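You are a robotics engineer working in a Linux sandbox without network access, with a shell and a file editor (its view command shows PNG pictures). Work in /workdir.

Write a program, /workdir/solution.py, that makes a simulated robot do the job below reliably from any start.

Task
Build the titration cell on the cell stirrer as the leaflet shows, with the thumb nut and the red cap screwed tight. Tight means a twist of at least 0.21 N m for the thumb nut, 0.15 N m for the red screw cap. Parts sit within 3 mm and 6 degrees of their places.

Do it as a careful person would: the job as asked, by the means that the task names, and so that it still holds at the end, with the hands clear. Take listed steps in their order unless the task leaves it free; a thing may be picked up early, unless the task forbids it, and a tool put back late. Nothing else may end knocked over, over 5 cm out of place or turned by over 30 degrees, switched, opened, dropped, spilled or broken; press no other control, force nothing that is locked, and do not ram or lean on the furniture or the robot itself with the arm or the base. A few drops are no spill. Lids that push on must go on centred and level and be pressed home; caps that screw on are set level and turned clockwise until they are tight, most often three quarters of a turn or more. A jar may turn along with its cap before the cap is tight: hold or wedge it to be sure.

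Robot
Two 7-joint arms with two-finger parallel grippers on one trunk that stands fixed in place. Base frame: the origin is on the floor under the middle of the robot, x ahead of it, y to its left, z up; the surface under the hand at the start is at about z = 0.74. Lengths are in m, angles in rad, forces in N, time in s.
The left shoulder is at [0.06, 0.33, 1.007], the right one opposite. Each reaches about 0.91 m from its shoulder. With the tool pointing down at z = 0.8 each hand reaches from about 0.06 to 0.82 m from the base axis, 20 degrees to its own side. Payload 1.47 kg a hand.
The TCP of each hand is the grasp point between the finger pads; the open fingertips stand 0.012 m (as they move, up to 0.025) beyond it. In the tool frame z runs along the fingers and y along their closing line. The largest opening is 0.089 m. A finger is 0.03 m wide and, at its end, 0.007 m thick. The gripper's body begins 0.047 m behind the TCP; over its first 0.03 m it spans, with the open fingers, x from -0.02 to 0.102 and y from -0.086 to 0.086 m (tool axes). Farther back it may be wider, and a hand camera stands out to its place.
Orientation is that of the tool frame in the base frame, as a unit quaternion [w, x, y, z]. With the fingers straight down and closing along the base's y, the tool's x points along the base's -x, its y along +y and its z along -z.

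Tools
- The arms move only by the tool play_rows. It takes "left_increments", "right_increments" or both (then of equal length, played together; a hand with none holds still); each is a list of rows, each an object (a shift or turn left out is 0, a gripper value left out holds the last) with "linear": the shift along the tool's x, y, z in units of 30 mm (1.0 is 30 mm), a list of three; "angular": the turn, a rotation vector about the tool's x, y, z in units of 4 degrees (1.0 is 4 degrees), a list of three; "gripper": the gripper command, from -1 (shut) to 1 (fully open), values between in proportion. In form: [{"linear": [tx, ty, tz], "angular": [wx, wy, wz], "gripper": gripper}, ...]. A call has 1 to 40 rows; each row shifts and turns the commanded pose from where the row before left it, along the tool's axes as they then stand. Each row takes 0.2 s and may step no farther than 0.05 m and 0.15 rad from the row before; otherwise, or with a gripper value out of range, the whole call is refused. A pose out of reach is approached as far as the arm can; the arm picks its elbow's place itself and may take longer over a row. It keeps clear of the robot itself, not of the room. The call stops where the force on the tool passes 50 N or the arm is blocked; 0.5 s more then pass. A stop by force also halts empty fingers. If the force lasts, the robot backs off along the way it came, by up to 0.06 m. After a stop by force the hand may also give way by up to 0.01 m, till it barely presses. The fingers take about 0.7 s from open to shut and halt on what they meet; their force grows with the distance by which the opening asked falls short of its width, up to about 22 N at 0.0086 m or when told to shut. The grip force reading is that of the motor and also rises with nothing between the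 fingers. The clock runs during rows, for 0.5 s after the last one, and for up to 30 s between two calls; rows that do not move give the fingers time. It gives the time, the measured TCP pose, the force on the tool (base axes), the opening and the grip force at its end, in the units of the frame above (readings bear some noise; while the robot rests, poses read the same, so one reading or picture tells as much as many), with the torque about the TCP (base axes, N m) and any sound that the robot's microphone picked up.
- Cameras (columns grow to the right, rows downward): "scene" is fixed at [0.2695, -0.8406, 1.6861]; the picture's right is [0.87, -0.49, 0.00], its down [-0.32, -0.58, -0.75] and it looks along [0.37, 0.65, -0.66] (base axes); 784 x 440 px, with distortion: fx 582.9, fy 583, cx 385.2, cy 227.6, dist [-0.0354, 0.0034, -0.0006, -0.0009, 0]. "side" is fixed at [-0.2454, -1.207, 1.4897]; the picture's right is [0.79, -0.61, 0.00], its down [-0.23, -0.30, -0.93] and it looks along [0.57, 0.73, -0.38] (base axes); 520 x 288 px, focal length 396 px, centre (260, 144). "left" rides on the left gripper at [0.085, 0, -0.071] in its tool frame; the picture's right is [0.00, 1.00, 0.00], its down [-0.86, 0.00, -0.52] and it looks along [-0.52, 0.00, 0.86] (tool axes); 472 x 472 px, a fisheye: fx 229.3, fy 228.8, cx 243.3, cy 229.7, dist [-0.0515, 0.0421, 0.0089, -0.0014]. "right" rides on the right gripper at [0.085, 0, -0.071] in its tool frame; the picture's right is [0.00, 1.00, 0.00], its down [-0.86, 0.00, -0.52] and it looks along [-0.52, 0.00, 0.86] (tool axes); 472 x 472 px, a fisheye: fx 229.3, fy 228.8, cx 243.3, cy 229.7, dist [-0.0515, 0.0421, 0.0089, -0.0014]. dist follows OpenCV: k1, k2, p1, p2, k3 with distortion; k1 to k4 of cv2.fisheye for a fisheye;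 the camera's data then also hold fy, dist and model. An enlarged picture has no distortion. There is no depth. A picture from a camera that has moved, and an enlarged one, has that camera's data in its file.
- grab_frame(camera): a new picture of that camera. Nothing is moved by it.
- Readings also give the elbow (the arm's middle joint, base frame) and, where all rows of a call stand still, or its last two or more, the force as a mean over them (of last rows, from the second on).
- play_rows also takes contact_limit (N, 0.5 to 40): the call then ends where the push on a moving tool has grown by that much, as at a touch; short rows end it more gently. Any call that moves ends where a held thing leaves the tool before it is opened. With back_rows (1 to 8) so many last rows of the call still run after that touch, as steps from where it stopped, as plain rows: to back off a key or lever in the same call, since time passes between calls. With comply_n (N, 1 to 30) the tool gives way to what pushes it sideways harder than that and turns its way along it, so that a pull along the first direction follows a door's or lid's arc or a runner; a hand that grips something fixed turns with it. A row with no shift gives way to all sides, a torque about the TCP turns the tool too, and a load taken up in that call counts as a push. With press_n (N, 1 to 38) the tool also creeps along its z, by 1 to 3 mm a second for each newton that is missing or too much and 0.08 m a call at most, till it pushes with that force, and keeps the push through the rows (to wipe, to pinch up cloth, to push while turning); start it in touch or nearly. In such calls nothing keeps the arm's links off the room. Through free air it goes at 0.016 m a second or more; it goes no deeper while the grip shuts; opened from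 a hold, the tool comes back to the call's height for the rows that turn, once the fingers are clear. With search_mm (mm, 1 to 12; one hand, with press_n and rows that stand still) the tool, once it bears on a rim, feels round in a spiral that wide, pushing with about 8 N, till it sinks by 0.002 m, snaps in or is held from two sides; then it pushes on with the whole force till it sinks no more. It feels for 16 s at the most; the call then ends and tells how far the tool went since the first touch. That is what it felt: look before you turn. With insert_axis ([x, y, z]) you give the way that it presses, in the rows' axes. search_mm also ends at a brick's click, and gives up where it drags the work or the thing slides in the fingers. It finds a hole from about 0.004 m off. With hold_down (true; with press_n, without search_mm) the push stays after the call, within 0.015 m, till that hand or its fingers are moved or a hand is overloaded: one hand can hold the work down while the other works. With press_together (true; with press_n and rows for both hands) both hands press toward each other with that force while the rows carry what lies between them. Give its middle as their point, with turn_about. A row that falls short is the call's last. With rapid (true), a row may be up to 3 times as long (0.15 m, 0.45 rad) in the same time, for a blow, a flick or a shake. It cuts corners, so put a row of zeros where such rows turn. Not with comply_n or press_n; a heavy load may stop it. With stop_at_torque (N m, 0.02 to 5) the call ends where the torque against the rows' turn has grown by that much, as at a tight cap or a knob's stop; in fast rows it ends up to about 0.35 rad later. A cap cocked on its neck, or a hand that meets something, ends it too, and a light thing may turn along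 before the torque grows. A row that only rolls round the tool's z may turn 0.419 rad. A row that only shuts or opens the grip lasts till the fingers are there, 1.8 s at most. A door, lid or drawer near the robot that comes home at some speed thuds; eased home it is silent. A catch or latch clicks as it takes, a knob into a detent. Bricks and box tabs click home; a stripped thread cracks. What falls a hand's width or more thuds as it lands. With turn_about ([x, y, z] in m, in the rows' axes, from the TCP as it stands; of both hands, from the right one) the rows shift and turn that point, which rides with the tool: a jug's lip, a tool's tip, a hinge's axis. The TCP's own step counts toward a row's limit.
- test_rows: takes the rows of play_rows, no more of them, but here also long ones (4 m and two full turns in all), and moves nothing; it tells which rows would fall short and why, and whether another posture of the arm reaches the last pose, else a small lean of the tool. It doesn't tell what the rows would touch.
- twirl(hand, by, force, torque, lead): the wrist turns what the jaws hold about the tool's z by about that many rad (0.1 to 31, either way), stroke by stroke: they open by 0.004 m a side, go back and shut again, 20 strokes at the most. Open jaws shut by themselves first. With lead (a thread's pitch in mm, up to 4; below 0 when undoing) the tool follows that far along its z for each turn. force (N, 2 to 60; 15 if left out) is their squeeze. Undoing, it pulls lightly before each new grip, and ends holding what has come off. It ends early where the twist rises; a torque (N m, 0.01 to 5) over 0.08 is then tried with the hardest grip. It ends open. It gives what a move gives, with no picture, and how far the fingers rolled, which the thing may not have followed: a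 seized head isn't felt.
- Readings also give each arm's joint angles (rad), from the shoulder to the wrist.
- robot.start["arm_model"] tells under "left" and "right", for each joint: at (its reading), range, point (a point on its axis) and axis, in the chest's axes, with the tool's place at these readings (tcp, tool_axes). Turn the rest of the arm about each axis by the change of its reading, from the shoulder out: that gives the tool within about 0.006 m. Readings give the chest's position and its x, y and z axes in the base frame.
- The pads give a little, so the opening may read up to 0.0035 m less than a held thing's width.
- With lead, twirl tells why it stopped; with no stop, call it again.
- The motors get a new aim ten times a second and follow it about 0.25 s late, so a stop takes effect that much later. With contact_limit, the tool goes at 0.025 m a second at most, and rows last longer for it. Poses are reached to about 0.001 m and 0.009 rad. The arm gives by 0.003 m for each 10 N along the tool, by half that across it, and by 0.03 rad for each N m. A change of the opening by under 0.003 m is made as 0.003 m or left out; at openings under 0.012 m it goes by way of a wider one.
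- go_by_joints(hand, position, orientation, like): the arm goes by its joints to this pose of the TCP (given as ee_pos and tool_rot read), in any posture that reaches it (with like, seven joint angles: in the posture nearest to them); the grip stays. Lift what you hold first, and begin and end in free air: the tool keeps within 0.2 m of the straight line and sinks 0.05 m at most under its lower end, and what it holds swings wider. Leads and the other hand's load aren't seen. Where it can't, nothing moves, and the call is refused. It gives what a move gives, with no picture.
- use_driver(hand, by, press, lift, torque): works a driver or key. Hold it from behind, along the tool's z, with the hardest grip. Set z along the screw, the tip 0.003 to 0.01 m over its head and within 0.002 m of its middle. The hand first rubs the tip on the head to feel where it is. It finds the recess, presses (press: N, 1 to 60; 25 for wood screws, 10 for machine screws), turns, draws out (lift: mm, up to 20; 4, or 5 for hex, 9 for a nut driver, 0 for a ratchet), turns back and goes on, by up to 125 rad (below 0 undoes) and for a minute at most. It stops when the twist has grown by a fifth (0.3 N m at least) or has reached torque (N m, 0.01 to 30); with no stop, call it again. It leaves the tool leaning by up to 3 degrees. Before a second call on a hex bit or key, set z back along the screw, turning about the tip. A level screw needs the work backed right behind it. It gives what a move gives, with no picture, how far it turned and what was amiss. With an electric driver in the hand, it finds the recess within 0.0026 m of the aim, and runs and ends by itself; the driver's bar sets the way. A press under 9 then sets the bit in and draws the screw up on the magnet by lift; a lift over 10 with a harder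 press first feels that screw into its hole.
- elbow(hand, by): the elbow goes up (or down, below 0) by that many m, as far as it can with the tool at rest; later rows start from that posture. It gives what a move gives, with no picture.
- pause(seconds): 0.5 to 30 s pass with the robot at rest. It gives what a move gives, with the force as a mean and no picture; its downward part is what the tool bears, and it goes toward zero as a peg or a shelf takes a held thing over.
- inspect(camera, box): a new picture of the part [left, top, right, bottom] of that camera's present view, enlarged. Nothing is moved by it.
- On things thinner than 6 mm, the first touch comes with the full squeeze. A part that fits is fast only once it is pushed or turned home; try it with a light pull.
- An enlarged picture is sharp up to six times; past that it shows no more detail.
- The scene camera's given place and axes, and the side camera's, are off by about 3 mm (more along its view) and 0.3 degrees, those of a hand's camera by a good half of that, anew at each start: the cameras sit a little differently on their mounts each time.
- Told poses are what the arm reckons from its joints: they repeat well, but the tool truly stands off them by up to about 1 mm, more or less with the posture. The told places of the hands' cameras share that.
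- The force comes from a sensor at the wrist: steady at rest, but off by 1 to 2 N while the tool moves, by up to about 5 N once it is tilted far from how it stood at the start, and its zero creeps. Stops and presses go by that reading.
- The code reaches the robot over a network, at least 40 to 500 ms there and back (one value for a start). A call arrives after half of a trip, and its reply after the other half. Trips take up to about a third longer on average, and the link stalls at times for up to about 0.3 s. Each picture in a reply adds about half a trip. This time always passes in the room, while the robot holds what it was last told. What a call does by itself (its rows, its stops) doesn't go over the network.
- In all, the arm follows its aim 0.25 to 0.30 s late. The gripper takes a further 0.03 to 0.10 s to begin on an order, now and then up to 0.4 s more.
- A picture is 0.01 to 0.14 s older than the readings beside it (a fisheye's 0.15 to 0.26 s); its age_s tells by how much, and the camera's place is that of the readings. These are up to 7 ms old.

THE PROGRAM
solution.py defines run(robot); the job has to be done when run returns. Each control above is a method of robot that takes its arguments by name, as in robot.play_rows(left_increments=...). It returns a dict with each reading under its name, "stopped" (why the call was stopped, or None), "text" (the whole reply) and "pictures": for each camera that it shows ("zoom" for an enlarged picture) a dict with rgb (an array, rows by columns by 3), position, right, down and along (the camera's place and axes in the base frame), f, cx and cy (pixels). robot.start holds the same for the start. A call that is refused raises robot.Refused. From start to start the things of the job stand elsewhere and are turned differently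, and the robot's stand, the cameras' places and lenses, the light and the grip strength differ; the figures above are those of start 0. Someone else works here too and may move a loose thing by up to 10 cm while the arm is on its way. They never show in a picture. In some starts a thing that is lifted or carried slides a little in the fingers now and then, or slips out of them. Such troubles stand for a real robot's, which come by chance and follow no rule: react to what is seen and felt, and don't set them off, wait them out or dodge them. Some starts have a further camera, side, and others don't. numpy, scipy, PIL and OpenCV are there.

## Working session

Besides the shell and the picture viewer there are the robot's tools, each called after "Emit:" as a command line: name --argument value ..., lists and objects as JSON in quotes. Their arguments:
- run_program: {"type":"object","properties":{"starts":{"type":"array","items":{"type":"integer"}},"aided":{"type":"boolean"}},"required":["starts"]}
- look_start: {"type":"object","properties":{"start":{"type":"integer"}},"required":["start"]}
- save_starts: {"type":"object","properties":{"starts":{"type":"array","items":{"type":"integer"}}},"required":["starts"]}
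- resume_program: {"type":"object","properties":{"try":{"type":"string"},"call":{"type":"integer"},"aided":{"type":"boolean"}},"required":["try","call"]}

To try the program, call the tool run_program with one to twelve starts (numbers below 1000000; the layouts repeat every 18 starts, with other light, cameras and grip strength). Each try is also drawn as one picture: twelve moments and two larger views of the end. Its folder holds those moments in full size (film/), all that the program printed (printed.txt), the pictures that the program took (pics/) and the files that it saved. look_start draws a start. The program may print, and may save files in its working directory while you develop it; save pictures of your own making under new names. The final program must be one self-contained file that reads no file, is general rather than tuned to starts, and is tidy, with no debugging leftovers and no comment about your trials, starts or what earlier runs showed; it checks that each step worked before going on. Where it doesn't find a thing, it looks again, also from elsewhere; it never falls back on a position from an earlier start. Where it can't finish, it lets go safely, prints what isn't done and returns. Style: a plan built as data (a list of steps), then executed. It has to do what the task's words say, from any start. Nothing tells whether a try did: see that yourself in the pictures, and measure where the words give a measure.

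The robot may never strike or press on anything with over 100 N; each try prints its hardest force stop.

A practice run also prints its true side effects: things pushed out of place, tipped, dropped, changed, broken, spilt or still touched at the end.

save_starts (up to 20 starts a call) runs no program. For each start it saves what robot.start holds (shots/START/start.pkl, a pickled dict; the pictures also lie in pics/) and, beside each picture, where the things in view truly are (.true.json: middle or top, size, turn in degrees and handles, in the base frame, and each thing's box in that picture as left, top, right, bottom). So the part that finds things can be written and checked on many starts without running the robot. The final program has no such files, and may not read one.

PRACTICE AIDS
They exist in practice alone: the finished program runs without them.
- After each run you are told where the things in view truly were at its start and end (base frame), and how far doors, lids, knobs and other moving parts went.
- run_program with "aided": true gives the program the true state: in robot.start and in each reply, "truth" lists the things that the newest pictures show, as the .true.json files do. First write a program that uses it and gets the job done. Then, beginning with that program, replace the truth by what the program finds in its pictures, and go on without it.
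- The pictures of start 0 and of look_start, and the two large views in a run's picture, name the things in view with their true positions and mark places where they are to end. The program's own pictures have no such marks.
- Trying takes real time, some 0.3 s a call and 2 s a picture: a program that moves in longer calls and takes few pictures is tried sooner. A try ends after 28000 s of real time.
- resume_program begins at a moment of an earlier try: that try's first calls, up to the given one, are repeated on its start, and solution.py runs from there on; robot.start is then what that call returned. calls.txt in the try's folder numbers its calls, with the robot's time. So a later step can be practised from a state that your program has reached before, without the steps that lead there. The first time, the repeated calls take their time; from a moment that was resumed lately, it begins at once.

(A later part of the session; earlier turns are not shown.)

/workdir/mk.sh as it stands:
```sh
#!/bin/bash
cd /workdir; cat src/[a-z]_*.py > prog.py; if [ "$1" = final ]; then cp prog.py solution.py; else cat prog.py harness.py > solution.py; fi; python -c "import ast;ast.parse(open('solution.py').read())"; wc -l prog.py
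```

```bash
cd /workdir; cat harness.py; echo ------; cat tp.py; echo ------; cat tr.py; echo -----; cat tm.py; echo -----; cat tn.py; echo ----; cat x11.py; echo ----; cat ed.py; cat lg.sh
```

```text
# ======== development harness (not part of the final program)
import pickle as _pk, time as _tm, traceback as _tb, sys as _sys
TN={'stirrer':'cell stirrer','rack':'electrode holder','leaflet':'cell leaflet','glass':'glass cell body','disc':'stirring disc','lid':'cell lid','thumb nut':'thumb nut','red cap':'red screw cap','generator':'generator electrode','septum':'rubber septum','wide sleeve':'wide joint sleeve','left sleeve':'narrow joint sleeve','right sleeve':'narrow joint sleeve','black electrode':'black indicator electrode','gas tube':'gas inlet tube','drying tube':'orange drying tube'}
_LOG=open('log.txt','w'); _PICS=[]; _S={'job':None,'n':0,'truth':None}
def _log(*a): print(*a,file=_LOG,flush=True)
def _r(x,n=1): return np.round(np.asarray(x,float),n).tolist()
def _tpose(t,name):
    p=pose_of([t['centre'][0],t['centre'][1],t['foot_top_z'][0]])@spin(np.radians(t['yaw']))
    return p@pose_of((0,-0.018,0)) if name in('lid','stirrer') else p
def _vs(name,pose,truth=None):
    if name.startswith('toppled') and pose is not None: return 'cen '+_cen(name[8:],pose@pose_of(*KINDS[name].upright))
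    ts=[t for t in (truth or _S['truth'] or []) if t['name']==TN[name]]
    if not ts or pose is None: return ''
    t=min(ts,key=lambda t:norm(_tpose(t,name)[:3,3]-pose[:3,3])); q=_tpose(t,name)
    return f"err {_r((pose-q)[:3,3]*1e3)} tilt {t['tilt']}"+('' if KINDS[name].round else f" yaw {np.degrees(rotvec_of(inverse(q)@pose)[2]):.1f}")
class _Spy:
    def __init__(s,r): s.r=r; s.start=r.start; s.Refused=r.Refused
    def __getattr__(s,k):
        def f(**a):
            _S['n']+=1
            try: r=getattr(s.r,k)(**a)
            except s.Refused as e: _log('  REFUSED',k,e); raise
            h=a.get('hand') or a.get('camera') or ('left' if 'left_increments' in a else 'right' if 'right_increments' in a else _S.get('h','left')); _S['h']=h
            if k=='grab_frame': _S['truth']=r.get('truth'); _PICS.append(dict(n=_S['n'],why=[],truth=r.get('truth'),load=None))
            elif k=='inspect':
                _S['truth']=r.get('truth'); j=_S['job']; arm=[x for x in j.arms if x.side==h][0]
                arm.readings.update(r); p=r['pictures']['zoom' if k=='inspect' else h]
                _PICS.append(dict({x:v for x,v in p.items() if x!='rgb'},png=cv2.imencode('.png',p['rgb'])[1] if 0 else None,n=_S['n'],side=h,tool=arm.pose,width=float(arm.read('width')),truth=r.get('truth'),where=dict(j.where),load=arm.load and arm.load.name,in_hand=arm.load and arm.load.in_hand,on=dict(j.room.on),mount=arm.mount,white=arm.white,why=[f.name for f in _tb.extract_stack()[-7:-1]],step=_S.get('step')))
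            else:
                rows=a.get(h+'_increments') or []
                o={x[:5]:v for x,v in a.items() if x in('contact_limit','press_n','stop_at_torque','force','torque','by','search_mm')}
                if rows and 'gripper' in rows[0]: o['grip']=round((rows[0]['gripper']+1)*44.5,1)
                extra=' | '.join(l for l in r['text'].split('\n') if l and not l.startswith(('left_','right_','chest','time_s','left joints','right joints','stops so','stopped')))
                _log(f"  {_S['n']} t{r['time_s']:.0f} {h[0]} {k[:4]}{len(rows) or ''} {o or ''} p{_r(np.array(r[h+'_ee_pos'])*1e3)} d{_r((np.array(r[h+'_ee_pos'])-[x for x in _S['job'].arms if x.side==h][0].aim[:3,3])*1e3) if k!='go_by_joints' else ''} F{_r(r[h+'_wrist_force'])} T{_r(r[h+'_wrist_torque'],2)} w{r[h+'_width']*1e3:.1f}/{r[h+'_finger_force']:.0f} j3 {r[h+'_joint angles'][2]:.2f}",('STOP '+r['stopped'][:110]) if r['stopped'] else '',extra[:200])
            return r
        return f
def _wrap(cls,name,after):
    f=getattr(cls,name)
    def g(*a,**k):
        t=_tm.process_time()
        try: r=f(*a,**k)
        except Trouble as e: _log('!',name,'Trouble:',e); raise
        after(r,_tm.process_time()-t,*a); return r
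    setattr(cls,name,g)
def _desc(g): return f"lean {np.degrees(np.arcsin(np.clip(g[2,0],-1,1))):.0f} head {np.degrees(np.arctan2(g[1,0],g[0,0])):.0f} p{_r(g[:3,3]*1e3)}"
_refine=refine
def refine(*a,**k):
    r=_refine(*a,**k); _S['fit']=r; return r
_likeness=likeness
def likeness(*a,**k):
    r=_likeness(*a,**k); _S['like']=r[0]; return r
_cheapest=cheapest
def cheapest(options,c):
    options=list(options); _S['cost']=min([o[0] for o in options],default=np.inf); return _cheapest(options,c)
_wrap(Job,'measure',lambda r,t,j,arm,name,*a:_log(f"> {_S['n']} measure {name} score {_S['fit'][1]:.2f}/{_S['like']:.2f} moved {_r((_S['fit'][0]-j.where[name])[:2,3]*1e3)} head {np.degrees(np.arctan2(arm.pose[1,0],arm.pose[0,0])):.0f}",_vs(name,_S['fit'][0]),'| hold '+_vs(arm.load.name,arm.pose@arm.load.in_hand) if arm.load else ''))
_wrap(Room,'plan_calibration',lambda r,t,ro,arm:_log(f"> calibration {r[0]} {len(r[1])} cost {_S['cost']:.1f} cpu {t:.1f}"))
_wrap(Calibrate,'__call__',lambda r,t,s,j:_log(f"> camera {s.side}",*[(_r((a.mount-MOUNT)[:3,3]*1e3),_r(np.degrees(rotvec_of(a.mount@inverse(MOUNT))),2)) for a in j.arms if a.side==s.side]))
def _cen(name,pose):
    "error of the box centre against the truth, and tilt"
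    ts=[t for t in (_S['truth'] or []) if t['name']==TN[name]]
    c=carry(pose,np.array([[0,0.018*(name=='lid'),KINDS[name].height/2]]))[0]
    s=f"tilt {np.degrees(np.arccos(min(1,pose[2,2]))):.0f}"
    if not ts: return s
    t=min(ts,key=lambda t:norm(t['centre']-c))
    return f"{_r((c-t['centre'])*1e3)} {s}/{t['tilt']}"+('' if KINDS[name].round else f" yaw {(np.degrees(np.arctan2(pose[1,0],pose[0,0]))-t['yaw']+180)%360-180:.1f}")
def _ch(f):
    def g(j,arm):
        old=arm.load.in_hand; f(j,arm); n=arm.load.name
        _log(f"> {_S['n']} hold {n} was {_cen(n,arm.pose@old)} fit {_S['fit'][1]:.2f} {_cen(n,_S['fit'][0])} head {np.degrees(np.arctan2(arm.pose[1,0],arm.pose[0,0])):.0f} w {arm.read('width')*1e3:.1f}")
    return g
Job.check_hold=_ch(Job.check_hold)
_wrap(Arm,'sink_to',lambda r,t,*a:_S.__setitem__('short',r-0.008))
_wrap(Job,'lower',lambda r,t,j,arm,*a:_log(f"> {_S['n']} lower short {_S['short']*1e3:.1f}",r))
_wrap(Job,'search_again',lambda r,t,j,v,name,*a:_log(f"> {_S['n']} search {name} {r[1]:.2f} moved {_r((r[0]-j.where[name])[:2,3]*1e3,0)} cpu {t:.1f}",_vs(name,r[0])))
_wrap(Job,'recover',lambda r,t,j:_log(f"> {_S['n']} RECOVERED"))
_wrap(Job,'look_into',lambda r,t,j,arm,n:_log(f"> {_S['n']} offset {r} {_r((j.where[n]-j.where['glass'])[:2,3]*1e3)} fit {_S['fit'][1]:.2f}",_vs(n,j.where[n])))
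_wrap(Job,'retrieve',lambda r,t,j,n:_log(f"> {_S['n']} RETRIEVED {n} cpu {t:.1f}"))
_wrap(Job,'trace',lambda r,t,j,arm:_log(f"> {_S['n']} TRACED lost {list(j.lost)}"))
_wrap(Room,'plan_righting',lambda r,t,ro,name,*a:_log(f"> plan {name} {r[0].side} cost {_S['cost']:.1f} {_desc(r[1])} cpu {t:.1f}"))
_sf=search_fallen
def search_fallen(v,name,floor,area):
    r=_sf(v,name,floor,area)
    if floor==TABLE: _log(f"> {_S['n']} FALLEN {r[0]:.2f} {r[1]} {_r(r[2][:3,3]*1e3)}")
    return r
TN.update({'toppled '+k:v for k,v in list(TN.items())})
_wrap(Arm,'twist',lambda r,t,*a:_log(f"  twist {r:.3f}"))
_wrap(Room,'plan_transfer',lambda r,t,ro,name,*a:_log(f"> plan {name} {r[0].side} cost {_S['cost']:.1f} {_desc(r[1])} cpu {t:.1f}"))
_wrap(Room,'plan_seating',lambda r,t,ro,arm,seat,*a:_log(f"> seating {_desc(seat@r@inverse(arm.load.in_hand))} cost {_S['cost']:.1f}"))
_wrap(Room,'plan_strokes',lambda r,t,ro,name,*a:_log(f"> strokes {name} {r[0].side} cost {_S['cost']:.1f} {_desc(r[1])} stroke {r[2]:.2f} cpu {t:.1f}"))
_wrap(Room,'route',lambda r,t,*a:t>1.5 and _log(f"> route {len(r)} cpu {t:.1f}"))
_wrap(Job,'seek',lambda r,t,j,arm,name,*a:_log(f"> SEEK {name} {_r(j.where[name][:3,3]*1e3)}",_vs(name,j.where[name])))
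for _c in (Survey,Calibrate,Fit,Drop,Centre,Screw):
    def _mk(f):
        def g(s,*a,**k):
            _S['step']=str(s); _log('==',s,'call',_S['n'])
            try: return f(s,*a,**k)
            except Trouble as e: _log('!! TROUBLE',_S['n'],e); print('T',_S['n'],str(e)[:60]); raise
        return g
    _c.__call__=_mk(_c.__call__)
_rec=Job.recover
def _recover(j):
    for arm in j.arms:
        if arm.load and not arm.holds:
            arm.robot.grab_frame(camera='scene'); _log('!! LOST',arm.load.name,_r(arm.pose[:3,3]*1e3),[t for t in _S['truth'] or [] if t['name']==TN[arm.load.name]])
    _rec(j)
Job.recover=_recover
_init=Job.__init__
def _i(s,r): _init(s,r); _S['job']=s
Job.__init__=_i
_run=run
def run(robot):
    try: _run(_Spy(robot))
    except Exception as e: _log(_tb.format_exc()); print('EXC',_S.get('step'),repr(e)[:150])
    finally: _pk.dump(_PICS,open('meta.pkl','wb'))
------
import sys,time,pickle
exec(open('prog.py').read())
from lay import layout
TN={'stirrer':'cell stirrer','rack':'electrode holder','glass':'glass cell body','disc':'stirring disc','lid':'cell lid','thumb nut':'thumb nut','red cap':'red screw cap','generator':'generator electrode'}
LEAF={0:(.897,-.09),1:(.878,-.202),2:(.839,-.02),3:(.913,-.109),5:(.864,-.127),6:(.859,-.132),7:(.888,-.088),8:(.829,-.019),9:(.82,-.142),10:(.806,-.147),12:(.83,-.08),13:(.789,-.061)}
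class Fake:
    class Refused(Exception): pass
    def __init__(s,n): s.start=pickle.load(open(f'shots/{n}/start.pkl','rb'))
def world(job,s):
    for t in layout(s):
        for n,tn in TN.items():
            if t['name']==tn:
                p=pose_of([*t['centre'][:2],TABLE])
                if not KINDS[n].round: p=p@spin(np.radians(t['yaw']))
                job.where[n]=p@pose_of((0,-0.018,0)) if n in('lid','stirrer') else p
        if t['name']=='rubber septum': rk=pose_of([*t['centre'][:2],TABLE])@spin(np.radians(t['yaw']))@pose_of((-.06,.026,0))
    job.where['rack']=rk
    for n,sl in RACKED.items(): job.where[n]=pose_of(carry(rk,MM*np.array([sl]))[0])
    far=max(carry(p,KINDS[n].points)[:,0].max() for n,p in job.where.items() if p[1,3]<0.1)
    job.where['leaflet']=pose_of((*LEAF.get(s,(max(far+0.095,0.79),-0.1)),TABLE))@spin(-np.pi/2)@LEAFLET_STANCE
def setp(arm,pose,q=None):
    if q is None: q=arm.kinematics.solve(pose[None])[0][0]
    r=arm.readings; h=arm.side; r[h+'_ee_pos']=pose[:3,3]; r[h+'_tool_rot']=np.roll(Rotation.from_matrix(pose[:3,:3]).as_quat(),1); r[h+'_joint angles']=q; r[h+'_elbow']=arm.kinematics.forward(q[None])[1][0,3]
N=[0]
def sw(a,p,q): N[0]+=1; setp(a,p,q)
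Arm.swing=sw
Arm.rest=lambda a:None
Arm.open_to=lambda a,w:a.readings.__setitem__(a.side+'_width',min(w,0.089))
_ch=cheapest; C=[0]
def cheapest(o,c): o=list(o); C[0]=min(x[0] for x in o); return _ch(o,c)
def fol(a,poses,**k): setp(a,poses[-1]); a.aim=poses[-1]; return False
Arm.follow=fol; Arm.ease=lambda a,i:None; Arm.look=lambda *a:type('V',(),{'white':0}); Arm.press_along=lambda *a:None
Arm.swing=lambda a,p,q:(sw(a,p,q),setattr(a,'aim',p))
Job.measure=lambda j,a,n:j.where[n]; Job.review=lambda j,a,s:bool(j.overlook(a,s)); Job.check_hold=lambda *a:None
def co(j,a,n,g): fol(a,[j.where[n]@g]); a.open_to(KINDS[n].grip.width*MM); return inverse(g)
def lo(j,a,g,d): j.go(a,j.room.above(a,lift(d)@g)); fol(a,[g]); return True
Job.close_on=co; Job.lower=lo
LI=[]
def li(j,a,n):
    j.go(a,j.room.vantage(a,j.room.over(a,"glass"),n)); j.where[n]=pose_of(LI.pop(0) if LI else (0,0,0))@j.where['glass']@lift(0.004); return n
Job.look_into=li
_pt=Room.plan_transfer
def pt(r,n,*a): x=_pt(r,n,*a); out.append(f"{n[:2]} {x[0].side[0]}{d(x[1])}"+(f"h{np.degrees(np.arctan2(x[1][1,0],x[1][0,0])):.0f}" if n=='lid' else '')+f":{C[0]:.0f}"); return x
Room.plan_transfer=pt
def d(g): return f"{np.degrees(np.arcsin(g[2,0])):.0f}"
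if __name__=='__main__':
  for s in map(int,sys.argv[1].split(',')) if len(sys.argv)>1 else range(18):
    job=Job(Fake(s)); out=[]; t0=time.time(); N[0]=0; room=job.room
    try:
        for arm in job.arms:
            for spot in SURVEY_SPOTS[arm.side]: job.overlook(arm,spot)
            job.park(arm)
        world(job,s); room.on.update(dict.fromkeys(RACKED,'rack'))
        for st in PLAN:
            if isinstance(st,(Fit,Calibrate)): st(job)
            elif isinstance(st,Centre):
                O=[MM*np.array([r*np.cos(a),r*np.sin(a),0]) for r,a in ((9.5,s),(5,s+2),(4,s+4))]+[np.zeros(3)]
                LI[:]=O; st(job)
            elif isinstance(st,Screw):
                n=st.part; arm,g,stroke=room.plan_strokes(n,lift(-7*MM)@job.where[n]); out.append(f"S {arm.side[0]}{d(g)}/{stroke:.1f}")
                job.make_way_for(arm); job.go(arm,room.above(arm,lift(.015)@job.where[n]@g)); job.where[n]=lift(-7*MM)@job.where[n]
        for arm in job.arms: job.park(arm)
    except Trouble as e: out.append('TROUBLE '+str(e))
    print(s,'|'.join(out),flush=True)
------
"offline planner test on random layouts"
import sys; src=open('tp.py').read().split("if __name__")[0]; exec(src)
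def gaps(where):
    names=[n for n in where if n in LOOSE and n!='leaflet']; g={}
    for a,b in itertools.combinations(names,2):
        pa,pb=(carry(where[n],KINDS[n].points)[:,:2] for n in(a,b))
        d=norm(pa[:,None]-pb[None],axis=2).min()
        if cv2.pointPolygonTest(cv2.convexHull(pa.astype(np.float32)),tuple(map(float,where[b][:2,3])),False)>0 or cv2.pointPolygonTest(cv2.convexHull(pb.astype(np.float32)),tuple(map(float,where[a][:2,3])),False)>0: d=0
        g[a,b]=d
    return g
R={'rack':((.55,.71),(-.30,-.19),(-116,-77)),'stirrer':((.39,.73),(-.15,.28),(0,360)),'lid':((.47,.78),(.14,.34),(0,360)),'glass':((.38,.78),(-.02,.33),(0,0)),
   'generator':((.45,.74),(-.36,.14),(0,0)),'red cap':((.38,.66),(-.34,.14),(0,0)),'disc':((.46,.73),(-.21,.34),(0,0)),'thumb nut':((.38,.79),(-.19,.25),(0,0))}
def rworld(job,s,mingap):
    rng=np.random.default_rng(s); w={}
    while len(w)<len(R):
        w={}
        for n,(x,y,a) in R.items():
            for _ in range(200):
                w[n]=pose_of((rng.uniform(*x),rng.uniform(*y),TABLE))@spin(np.radians(rng.uniform(*a)))
                if n=='stirrer' and rng.random()<0.7: w[n][:2,3]=rng.uniform(.56,.71),rng.uniform(-.11,.1)
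                if min(norm(w[n][:2,3]-(.06,.33)),norm(w[n][:2,3]-(.06,-.33)))<0.79 and min(gaps(w).values(),default=1)>mingap: break
            else: del w[n]; break
    job.where.update(w)
    for n,sl in RACKED.items(): job.where[n]=pose_of(carry(w['rack'],MM*np.array([sl]))[0])
    far=max(carry(p,KINDS[n].points)[:,0].max() for n,p in job.where.items() if p[1,3]<0.1)
    job.where['leaflet']=pose_of((max(far+0.095,0.79),-0.1,TABLE))@spin(-np.pi/2)@LEAFLET_STANCE
if __name__=='__main__':
  if sys.argv[1]=='real':
    for s in range(18):
        job=Job(Fake(s)); world(job,s); g=gaps(job.where); print(s,[(f"{a[:3]}-{b[:3]}",round(d*1e3)) for (a,b),d in sorted(g.items(),key=lambda x:x[1])[:4]])
    sys.exit()
  for s in (range(*map(int,sys.argv[1].split(':'))) if ':' in sys.argv[1] else map(int,sys.argv[1].split(','))):
    job=Job(Fake(s%18)); out=[]; room=job.room; step=None
    try:
        for arm in job.arms:
            for spot in SURVEY_SPOTS[arm.side]: job.overlook(arm,spot)
            job.park(arm)
        rworld(job,s,float(sys.argv[2])); room.on.update(dict.fromkeys(RACKED,'rack')); W=dict(job.where)
        for st in PLAN:
            step=st
            if isinstance(st,(Fit,Calibrate)): st(job)
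            elif isinstance(st,Centre):
                O=[MM*np.array([r*np.cos(a),r*np.sin(a),0]) for r,a in ((9.5,s),(4,s+2))]+[np.zeros(3)]
                LI[:]=O; st(job)
            elif isinstance(st,Screw):
                n=st.part; arm,g,stroke=room.plan_strokes(n,lift(-7*MM)@job.where[n]); out.append(f"S {arm.side[0]}{d(g)}/{stroke:.1f}")
                job.make_way_for(arm); job.go(arm,room.above(arm,lift(.015)@job.where[n]@g)); job.where[n]=lift(-7*MM)@job.where[n]
        for arm in job.arms: job.park(arm)
        print(s,'ok',max(int(o.split(':')[1]) for o in out if ':' in o),flush=True)
    except Trouble as e: print(s,'TROUBLE',step,'|',e,'|',' '.join(f"{n[:3]}({p[0,3]*100:.0f},{p[1,3]*100:.0f}"+('' if KINDS[n].round else f",{np.degrees(rotvec_of(p)[2]):.0f}")+')' for n,p in W.items() if n in R),flush=True)
-----
"plan costs of every step when the stirrer is moved by 9.3 cm"
import sys; exec(open('tr.py').read().split("\nif __name__")[0])
def costs(job):
    room=job.room; room.on.update(dict.fromkeys(RACKED,'rack')); res=[]
    for arm in job.arms: arm.readings[arm.side+'_width']=0.03
    for st in PLAN:
        if isinstance(st,Fit):
            place=st.base,lift(getattr(st,'fall',0)*MM)@st.place[1]
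            try: a,g=_pt(room,st.part,room.pose_at(place),st.depth*MM); res.append(f"{st.part[:2]}{a.side[0].upper()}{C[0]:.0f}")
            except Trouble: res.append(f"{st.part[:2]}-X")
            room.remove(st.part); room.put(st.part,st.place)
        elif isinstance(st,Screw):
            try: a,g,s=room.plan_strokes(st.part,lift(-7*MM)@job.where[st.part]); res.append(f"S{C[0]:.0f}")
            except Trouble: res.append('S-X')
            job.where[st.part]=lift(-7*MM)@job.where[st.part]
    return res
if __name__=='__main__':
  for s in map(int,sys.argv[1].split(',')):
    for k in range(8):
        job=Job(Fake(s)); world(job,s); a=k*np.pi/4+0.3*s
        job.where['stirrer']=pose_of((0.093*np.cos(a),0.093*np.sin(a),0))@job.where['stirrer']
        g=min(d for p,d in gaps(job.where).items() if 'stirrer' in p); P=carry(job.where['stirrer'],KINDS['stirrer'].points)
        if g<0.008 or P[:,1].max()>0.48 or KINDS['leaflet'].gap(job.where['leaflet'],P.astype(np.float32)).min()<0: continue
        c=job.where['stirrer'][:2,3]
        print(s,k,np.round(c,2),f"R{norm(c-(.06,-.33)):.2f} gap{g*1e3:.0f}",' '.join(r for r in costs(job) if r.endswith('X') or int(''.join(filter(str.isdigit,r)))>(7 if r[0]!='S' else 8)),flush=True)
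-----
"rod plan costs over stirrer positions, for real racks"
import sys; exec(open('tm.py').read().split("\nif __name__")[0])
rng=np.random.default_rng(int(sys.argv[1]))
for it in range(int(sys.argv[2])):
    s=int(rng.choice([0,3,5,6,7,10,12,15])); job=Job(Fake(s)); world(job,s); room=job.room
    for n in ('glass','disc','lid','thumb nut','red cap','generator'): job.where.pop(n)
    r,h=rng.uniform(.76,.92),np.radians(rng.uniform(35,62)); c=np.array([.06+r*np.cos(h),-.33+r*np.sin(h)])
    if c[1]>0.39 or c[0]>0.8: continue
    yaw=rng.uniform(-np.pi,np.pi); job.where['stirrer']=pose_of((*c,TABLE))@spin(yaw)@pose_of((0,-0.018,0))
    job.where['leaflet']=pose_of((0.92,-0.15,TABLE))@spin(-np.pi/2)@LEAFLET_STANCE; res=[]
    for st in PLAN:
        if isinstance(st,Fit):
            if st.part in('black electrode','gas tube','drying tube'):
                try: a,g=_pt(room,st.part,room.pose_at(st.place),st.depth*MM); res.append(f"{st.part[:2]} {a.side[0].upper()}{C[0]:.0f} ({norm(job.where[st.part][:2,3]-(.06,.33)):.2f}/{norm(room.pose_at(st.place)[:2,3]-(.06,-.33)):.2f})")
                except Trouble: res.append(f"{st.part[:2]} XX ({norm(job.where[st.part][:2,3]-(.06,.33)):.2f}/{norm(room.pose_at(st.place)[:2,3]-(.06,-.33)):.2f})")
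            room.remove(st.part); room.put(st.part,st.place)
        elif isinstance(st,Screw): job.where[st.part]=lift(-7*MM)@job.where[st.part]
    print(f"R{r:.2f}",s,np.round(c,2),' '.join(res),flush=True)
----

def _exp(robot):
    job=Job(robot); room=job.room; rng=np.random.default_rng(int(robot.start['right_ee_pos'][0]*1e5))
    for st in PLAN[:3]: attempt(job,st)
    for name in ['gas tube','generator','black electrode','thumb nut','left sleeve']:
      try:
        _S['step']='drop '+name; _log('== drop',name,_S['n'])
        arm=job.take(name,(None,lift(0.1)@job.where[name]),0.0)
        S=lattice((0.42,-0.2),(0.66,0.25),0.02)
        d=np.min([norm(S-p[:2,3],axis=1)-KINDS[n].extent for n,p in job.where.items() if n!='leaflet'],0)
        spot=S[np.argmax(d.clip(max=0.07)+rng.random(len(S))*0.01-0.05*norm(S-arm.pose[:2,3],axis=1))]
        h=rng.uniform(0.10,0.16); heading=np.arctan2(*(spot-arm.kinematics.points[0,:2])[::-1])
        tool=attitude(heading,np.arcsin(arm.aim[2,0])); foot=(tool@arm.load.in_hand)[:3,3]
        v=spin(rng.uniform(0,6.3))[:3,0]*rng.uniform(0.015,0.028)
        job.go(arm,pose_of(np.r_[spot,TABLE+h]-foot-2.5*v)@tool)
        load,arm.load=arm.load,None
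        row={'linear':(v@arm.aim[:3,:3]/0.03).tolist()}
        arm.play([row,dict(row,gripper=0.2),row,row]); arm.aim=arm.pose; arm.open_to(0.0); arm.load=load
        for k in range(3):
            try:
                job.recover()
                if name in job.lost: job.retrieve(name)
                break
            except Trouble as e: _log('!! TROUBLE',e)
        job.recover(); job.make_way_for(arm)
        if name in job.where: job.overlook(arm,job.where[name][:2,3]); _log('> END',name,room.on.get(name),_vs(name,job.where[name]))
        else: _log('> END',name,'lost')
      except Trouble as e: _log('> skip',name,e); job.recover()
    for arm in job.arms: job.park(arm)
_run=_exp
----
def sub(f,*pairs):
    s=open(f).read()
    for a,b in pairs:
        assert s.count(a)==1,(f,a,s.count(a))
        s=s.replace(a,b)
    open(f,'w').write(s)
def cut(f,a,b,new=''):
    s=open(f).read(); i=s.index(a); j=s.index(b,i) if b else len(s); open(f,'w').write(s[:i]+new+s[j:])
#!/bin/bash
# lg.sh run [from to]: summary lines, or all lines of a call range
if [ -z "$2" ]; then grep -v '^  ' runs/$1/log.txt | cut -c1-150; else awk -v a=$2 -v b=$3 '{n=($1==">")?$2:$1; if (n+0==n && n!="") cur=n} cur>=a && cur<=b' runs/$1/log.txt | sed -e 's/STOP stopped in row/STOP r/; s/ ([a-z]* hand): the force on the tool changed.*/ touch/; s/; the commanded.*//; s/ j3 [-0-9.]*//' | cut -c1-${4:-200}; fi
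```

```bash
cd /workdir; ./mk.sh final; cp solution.py solution_safe_0330.py; cat rv.py; cat mkres.py
```

```text
1509 prog.py
"helpers to replay the pictures of a run"
import sys,time,pickle,glob,json,os
os.environ['OMP_NUM_THREADS']='1'
exec(open('prog.py').read())
from ortho import hcat,vcat,sv
TN={'stirrer':'cell stirrer','rack':'electrode holder','leaflet':'cell leaflet','glass':'glass cell body','disc':'stirring disc','lid':'cell lid','thumb nut':'thumb nut','red cap':'red screw cap','generator':'generator electrode','septum':'rubber septum','wide sleeve':'wide joint sleeve','left sleeve':'narrow joint sleeve','right sleeve':'narrow joint sleeve','black electrode':'black indicator electrode','gas tube':'gas inlet tube','drying tube':'orange drying tube'}
def pics(run):
    M=pickle.load(open(f'runs/{run}/meta.pkl','rb')); F=[f for f in sorted(glob.glob(f'runs/{run}/pics/*.png'),key=lambda f:int(os.path.basename(f).split('_')[0])) if '/000_' not in f]
    assert len(M)==len(F),(len(M),len(F))
    for m,f in zip(M,F): m['file']=f; m['run']=run
    return M
def rgb(m): return np.ascontiguousarray(cv2.imread(m['file'])[...,::-1])
def view(m,cam=None,screened=True,load=True):
    T=m['tool']; sc=[carry(T,lattice(b.min(0)-MM,b.max(0)+MM)) for b in [*finger_boxes(m['width']),PALM]] if screened else []
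    if screened and load and m['load']: sc+=[carry(T@m['in_hand'],so.hull()) for so in KINDS[m['load']].body]
    v=View(dict(m,rgb=rgb(m)),T@m.get('mount',MOUNT),sc,m['white']); v.rgb=rgb(m); return v
def tpose(m,name,near=None):
    ts=[t for t in m['truth'] or [] if t['name']==TN[name]]
    out=[]
    for t in ts:
        p=pose_of([t['centre'][0],t['centre'][1],t['foot_top_z'][0]])@spin(np.radians(t['yaw'])); out.append(p@pose_of((0,-0.018,0)) if name in('lid','stirrer') else p)
    if near is not None: out.sort(key=lambda p:norm(p[:3,3]-near[:3,3]))
    return out[0] if out else None
def draw(im,v,edges,pose,col=(255,0,255),n=64):
    for so in edges:
        for z in {so.top,so.bottom}:
            P=np.c_[so.outline(n)[0],np.full(n,z*MM)]; u=carry(v.lens,carry(pose,P)); u=u[u[:,2]>0]; u=u[:,:2]/u[:,2:]
            for a in u:
                if abs(a).max()<2000: cv2.circle(im,tuple(a.round().astype(int)),1,col,-1)
    return im
def bright(im,g=0.7): return (255*(im/255.)**g).astype(np.uint8)
def grid(ims,c,size=None):
    if size: ims=[cv2.resize(i,(size,size),interpolation=cv2.INTER_AREA) for i in ims]
    sv(vcat([hcat(ims[i:i+c]) for i in range(0,len(ims),c)]))
def lab(im,t): cv2.putText(im,str(t),(4,20),0,0.7,(255,255,0),2); return im
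def fullview(m,name):
    ro=Room([]); ro.where.update(m['where']); T=m['tool']
    sc=[carry(T,lattice(b.min(0)-MM,b.max(0)+MM)) for b in [*finger_boxes(m['width']),PALM]]
    if m['load']: sc+=[carry(T@m['in_hand'],so.hull()) for so in KINDS[m['load']].body]
    v=View(dict(m,rgb=rgb(m)),T@m['mount'],sc+ro.screens(name),m['white']); v.rgb=rgb(m); return v
def masked(v): return (bright(v.rgb)*(0.45+0.55*v.open[...,None])).astype(np.uint8)
"mkres.py RUN n code : experiment that rebuilds the Job as it was at picture n of a run (for resume_program)"
import sys,pickle,numpy as np
run,n,code=sys.argv[1],int(sys.argv[2]),sys.argv[3]
M=[m for m in pickle.load(open(f'runs/{run}/meta.pkl','rb')) if 'where' in m and m['n']<=n]
st=pickle.load(open(f"shots/{run.split('start')[1]}/start.pkl",'rb'))
L=lambda x:np.asarray(x).tolist()
cams={s:[m for m in M if m['side']==s][-1] for s in ('left','right')}
S=dict(arm_model=st['arm_model'],pictures={s:dict(f=float(st['pictures'][s]['f']),cx=float(st['pictures'][s]['cx']),cy=float(st['pictures'][s]['cy']),rgb=[0]*472) for s in cams})
print(f"""
def _exp(robot):
    robot.start=dict(robot.start,**{S!r}); robot.start['chest position']={L(st['chest position'])}
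    job=Job(robot); job.where.update({{k:np.array(v) for k,v in { {k:L(v) for k,v in M[-1]['where'].items()} !r}.items()}}); job.room.on.update({M[-1]['on']!r})
    for arm,(mount,white) in zip(job.arms,{[(L(c['mount']),L(c['white'])) for c in cams.values()]!r}): arm.mount,arm.white=np.array(mount),np.array(white,np.float32)
    {code}
_run=_exp
""")
```

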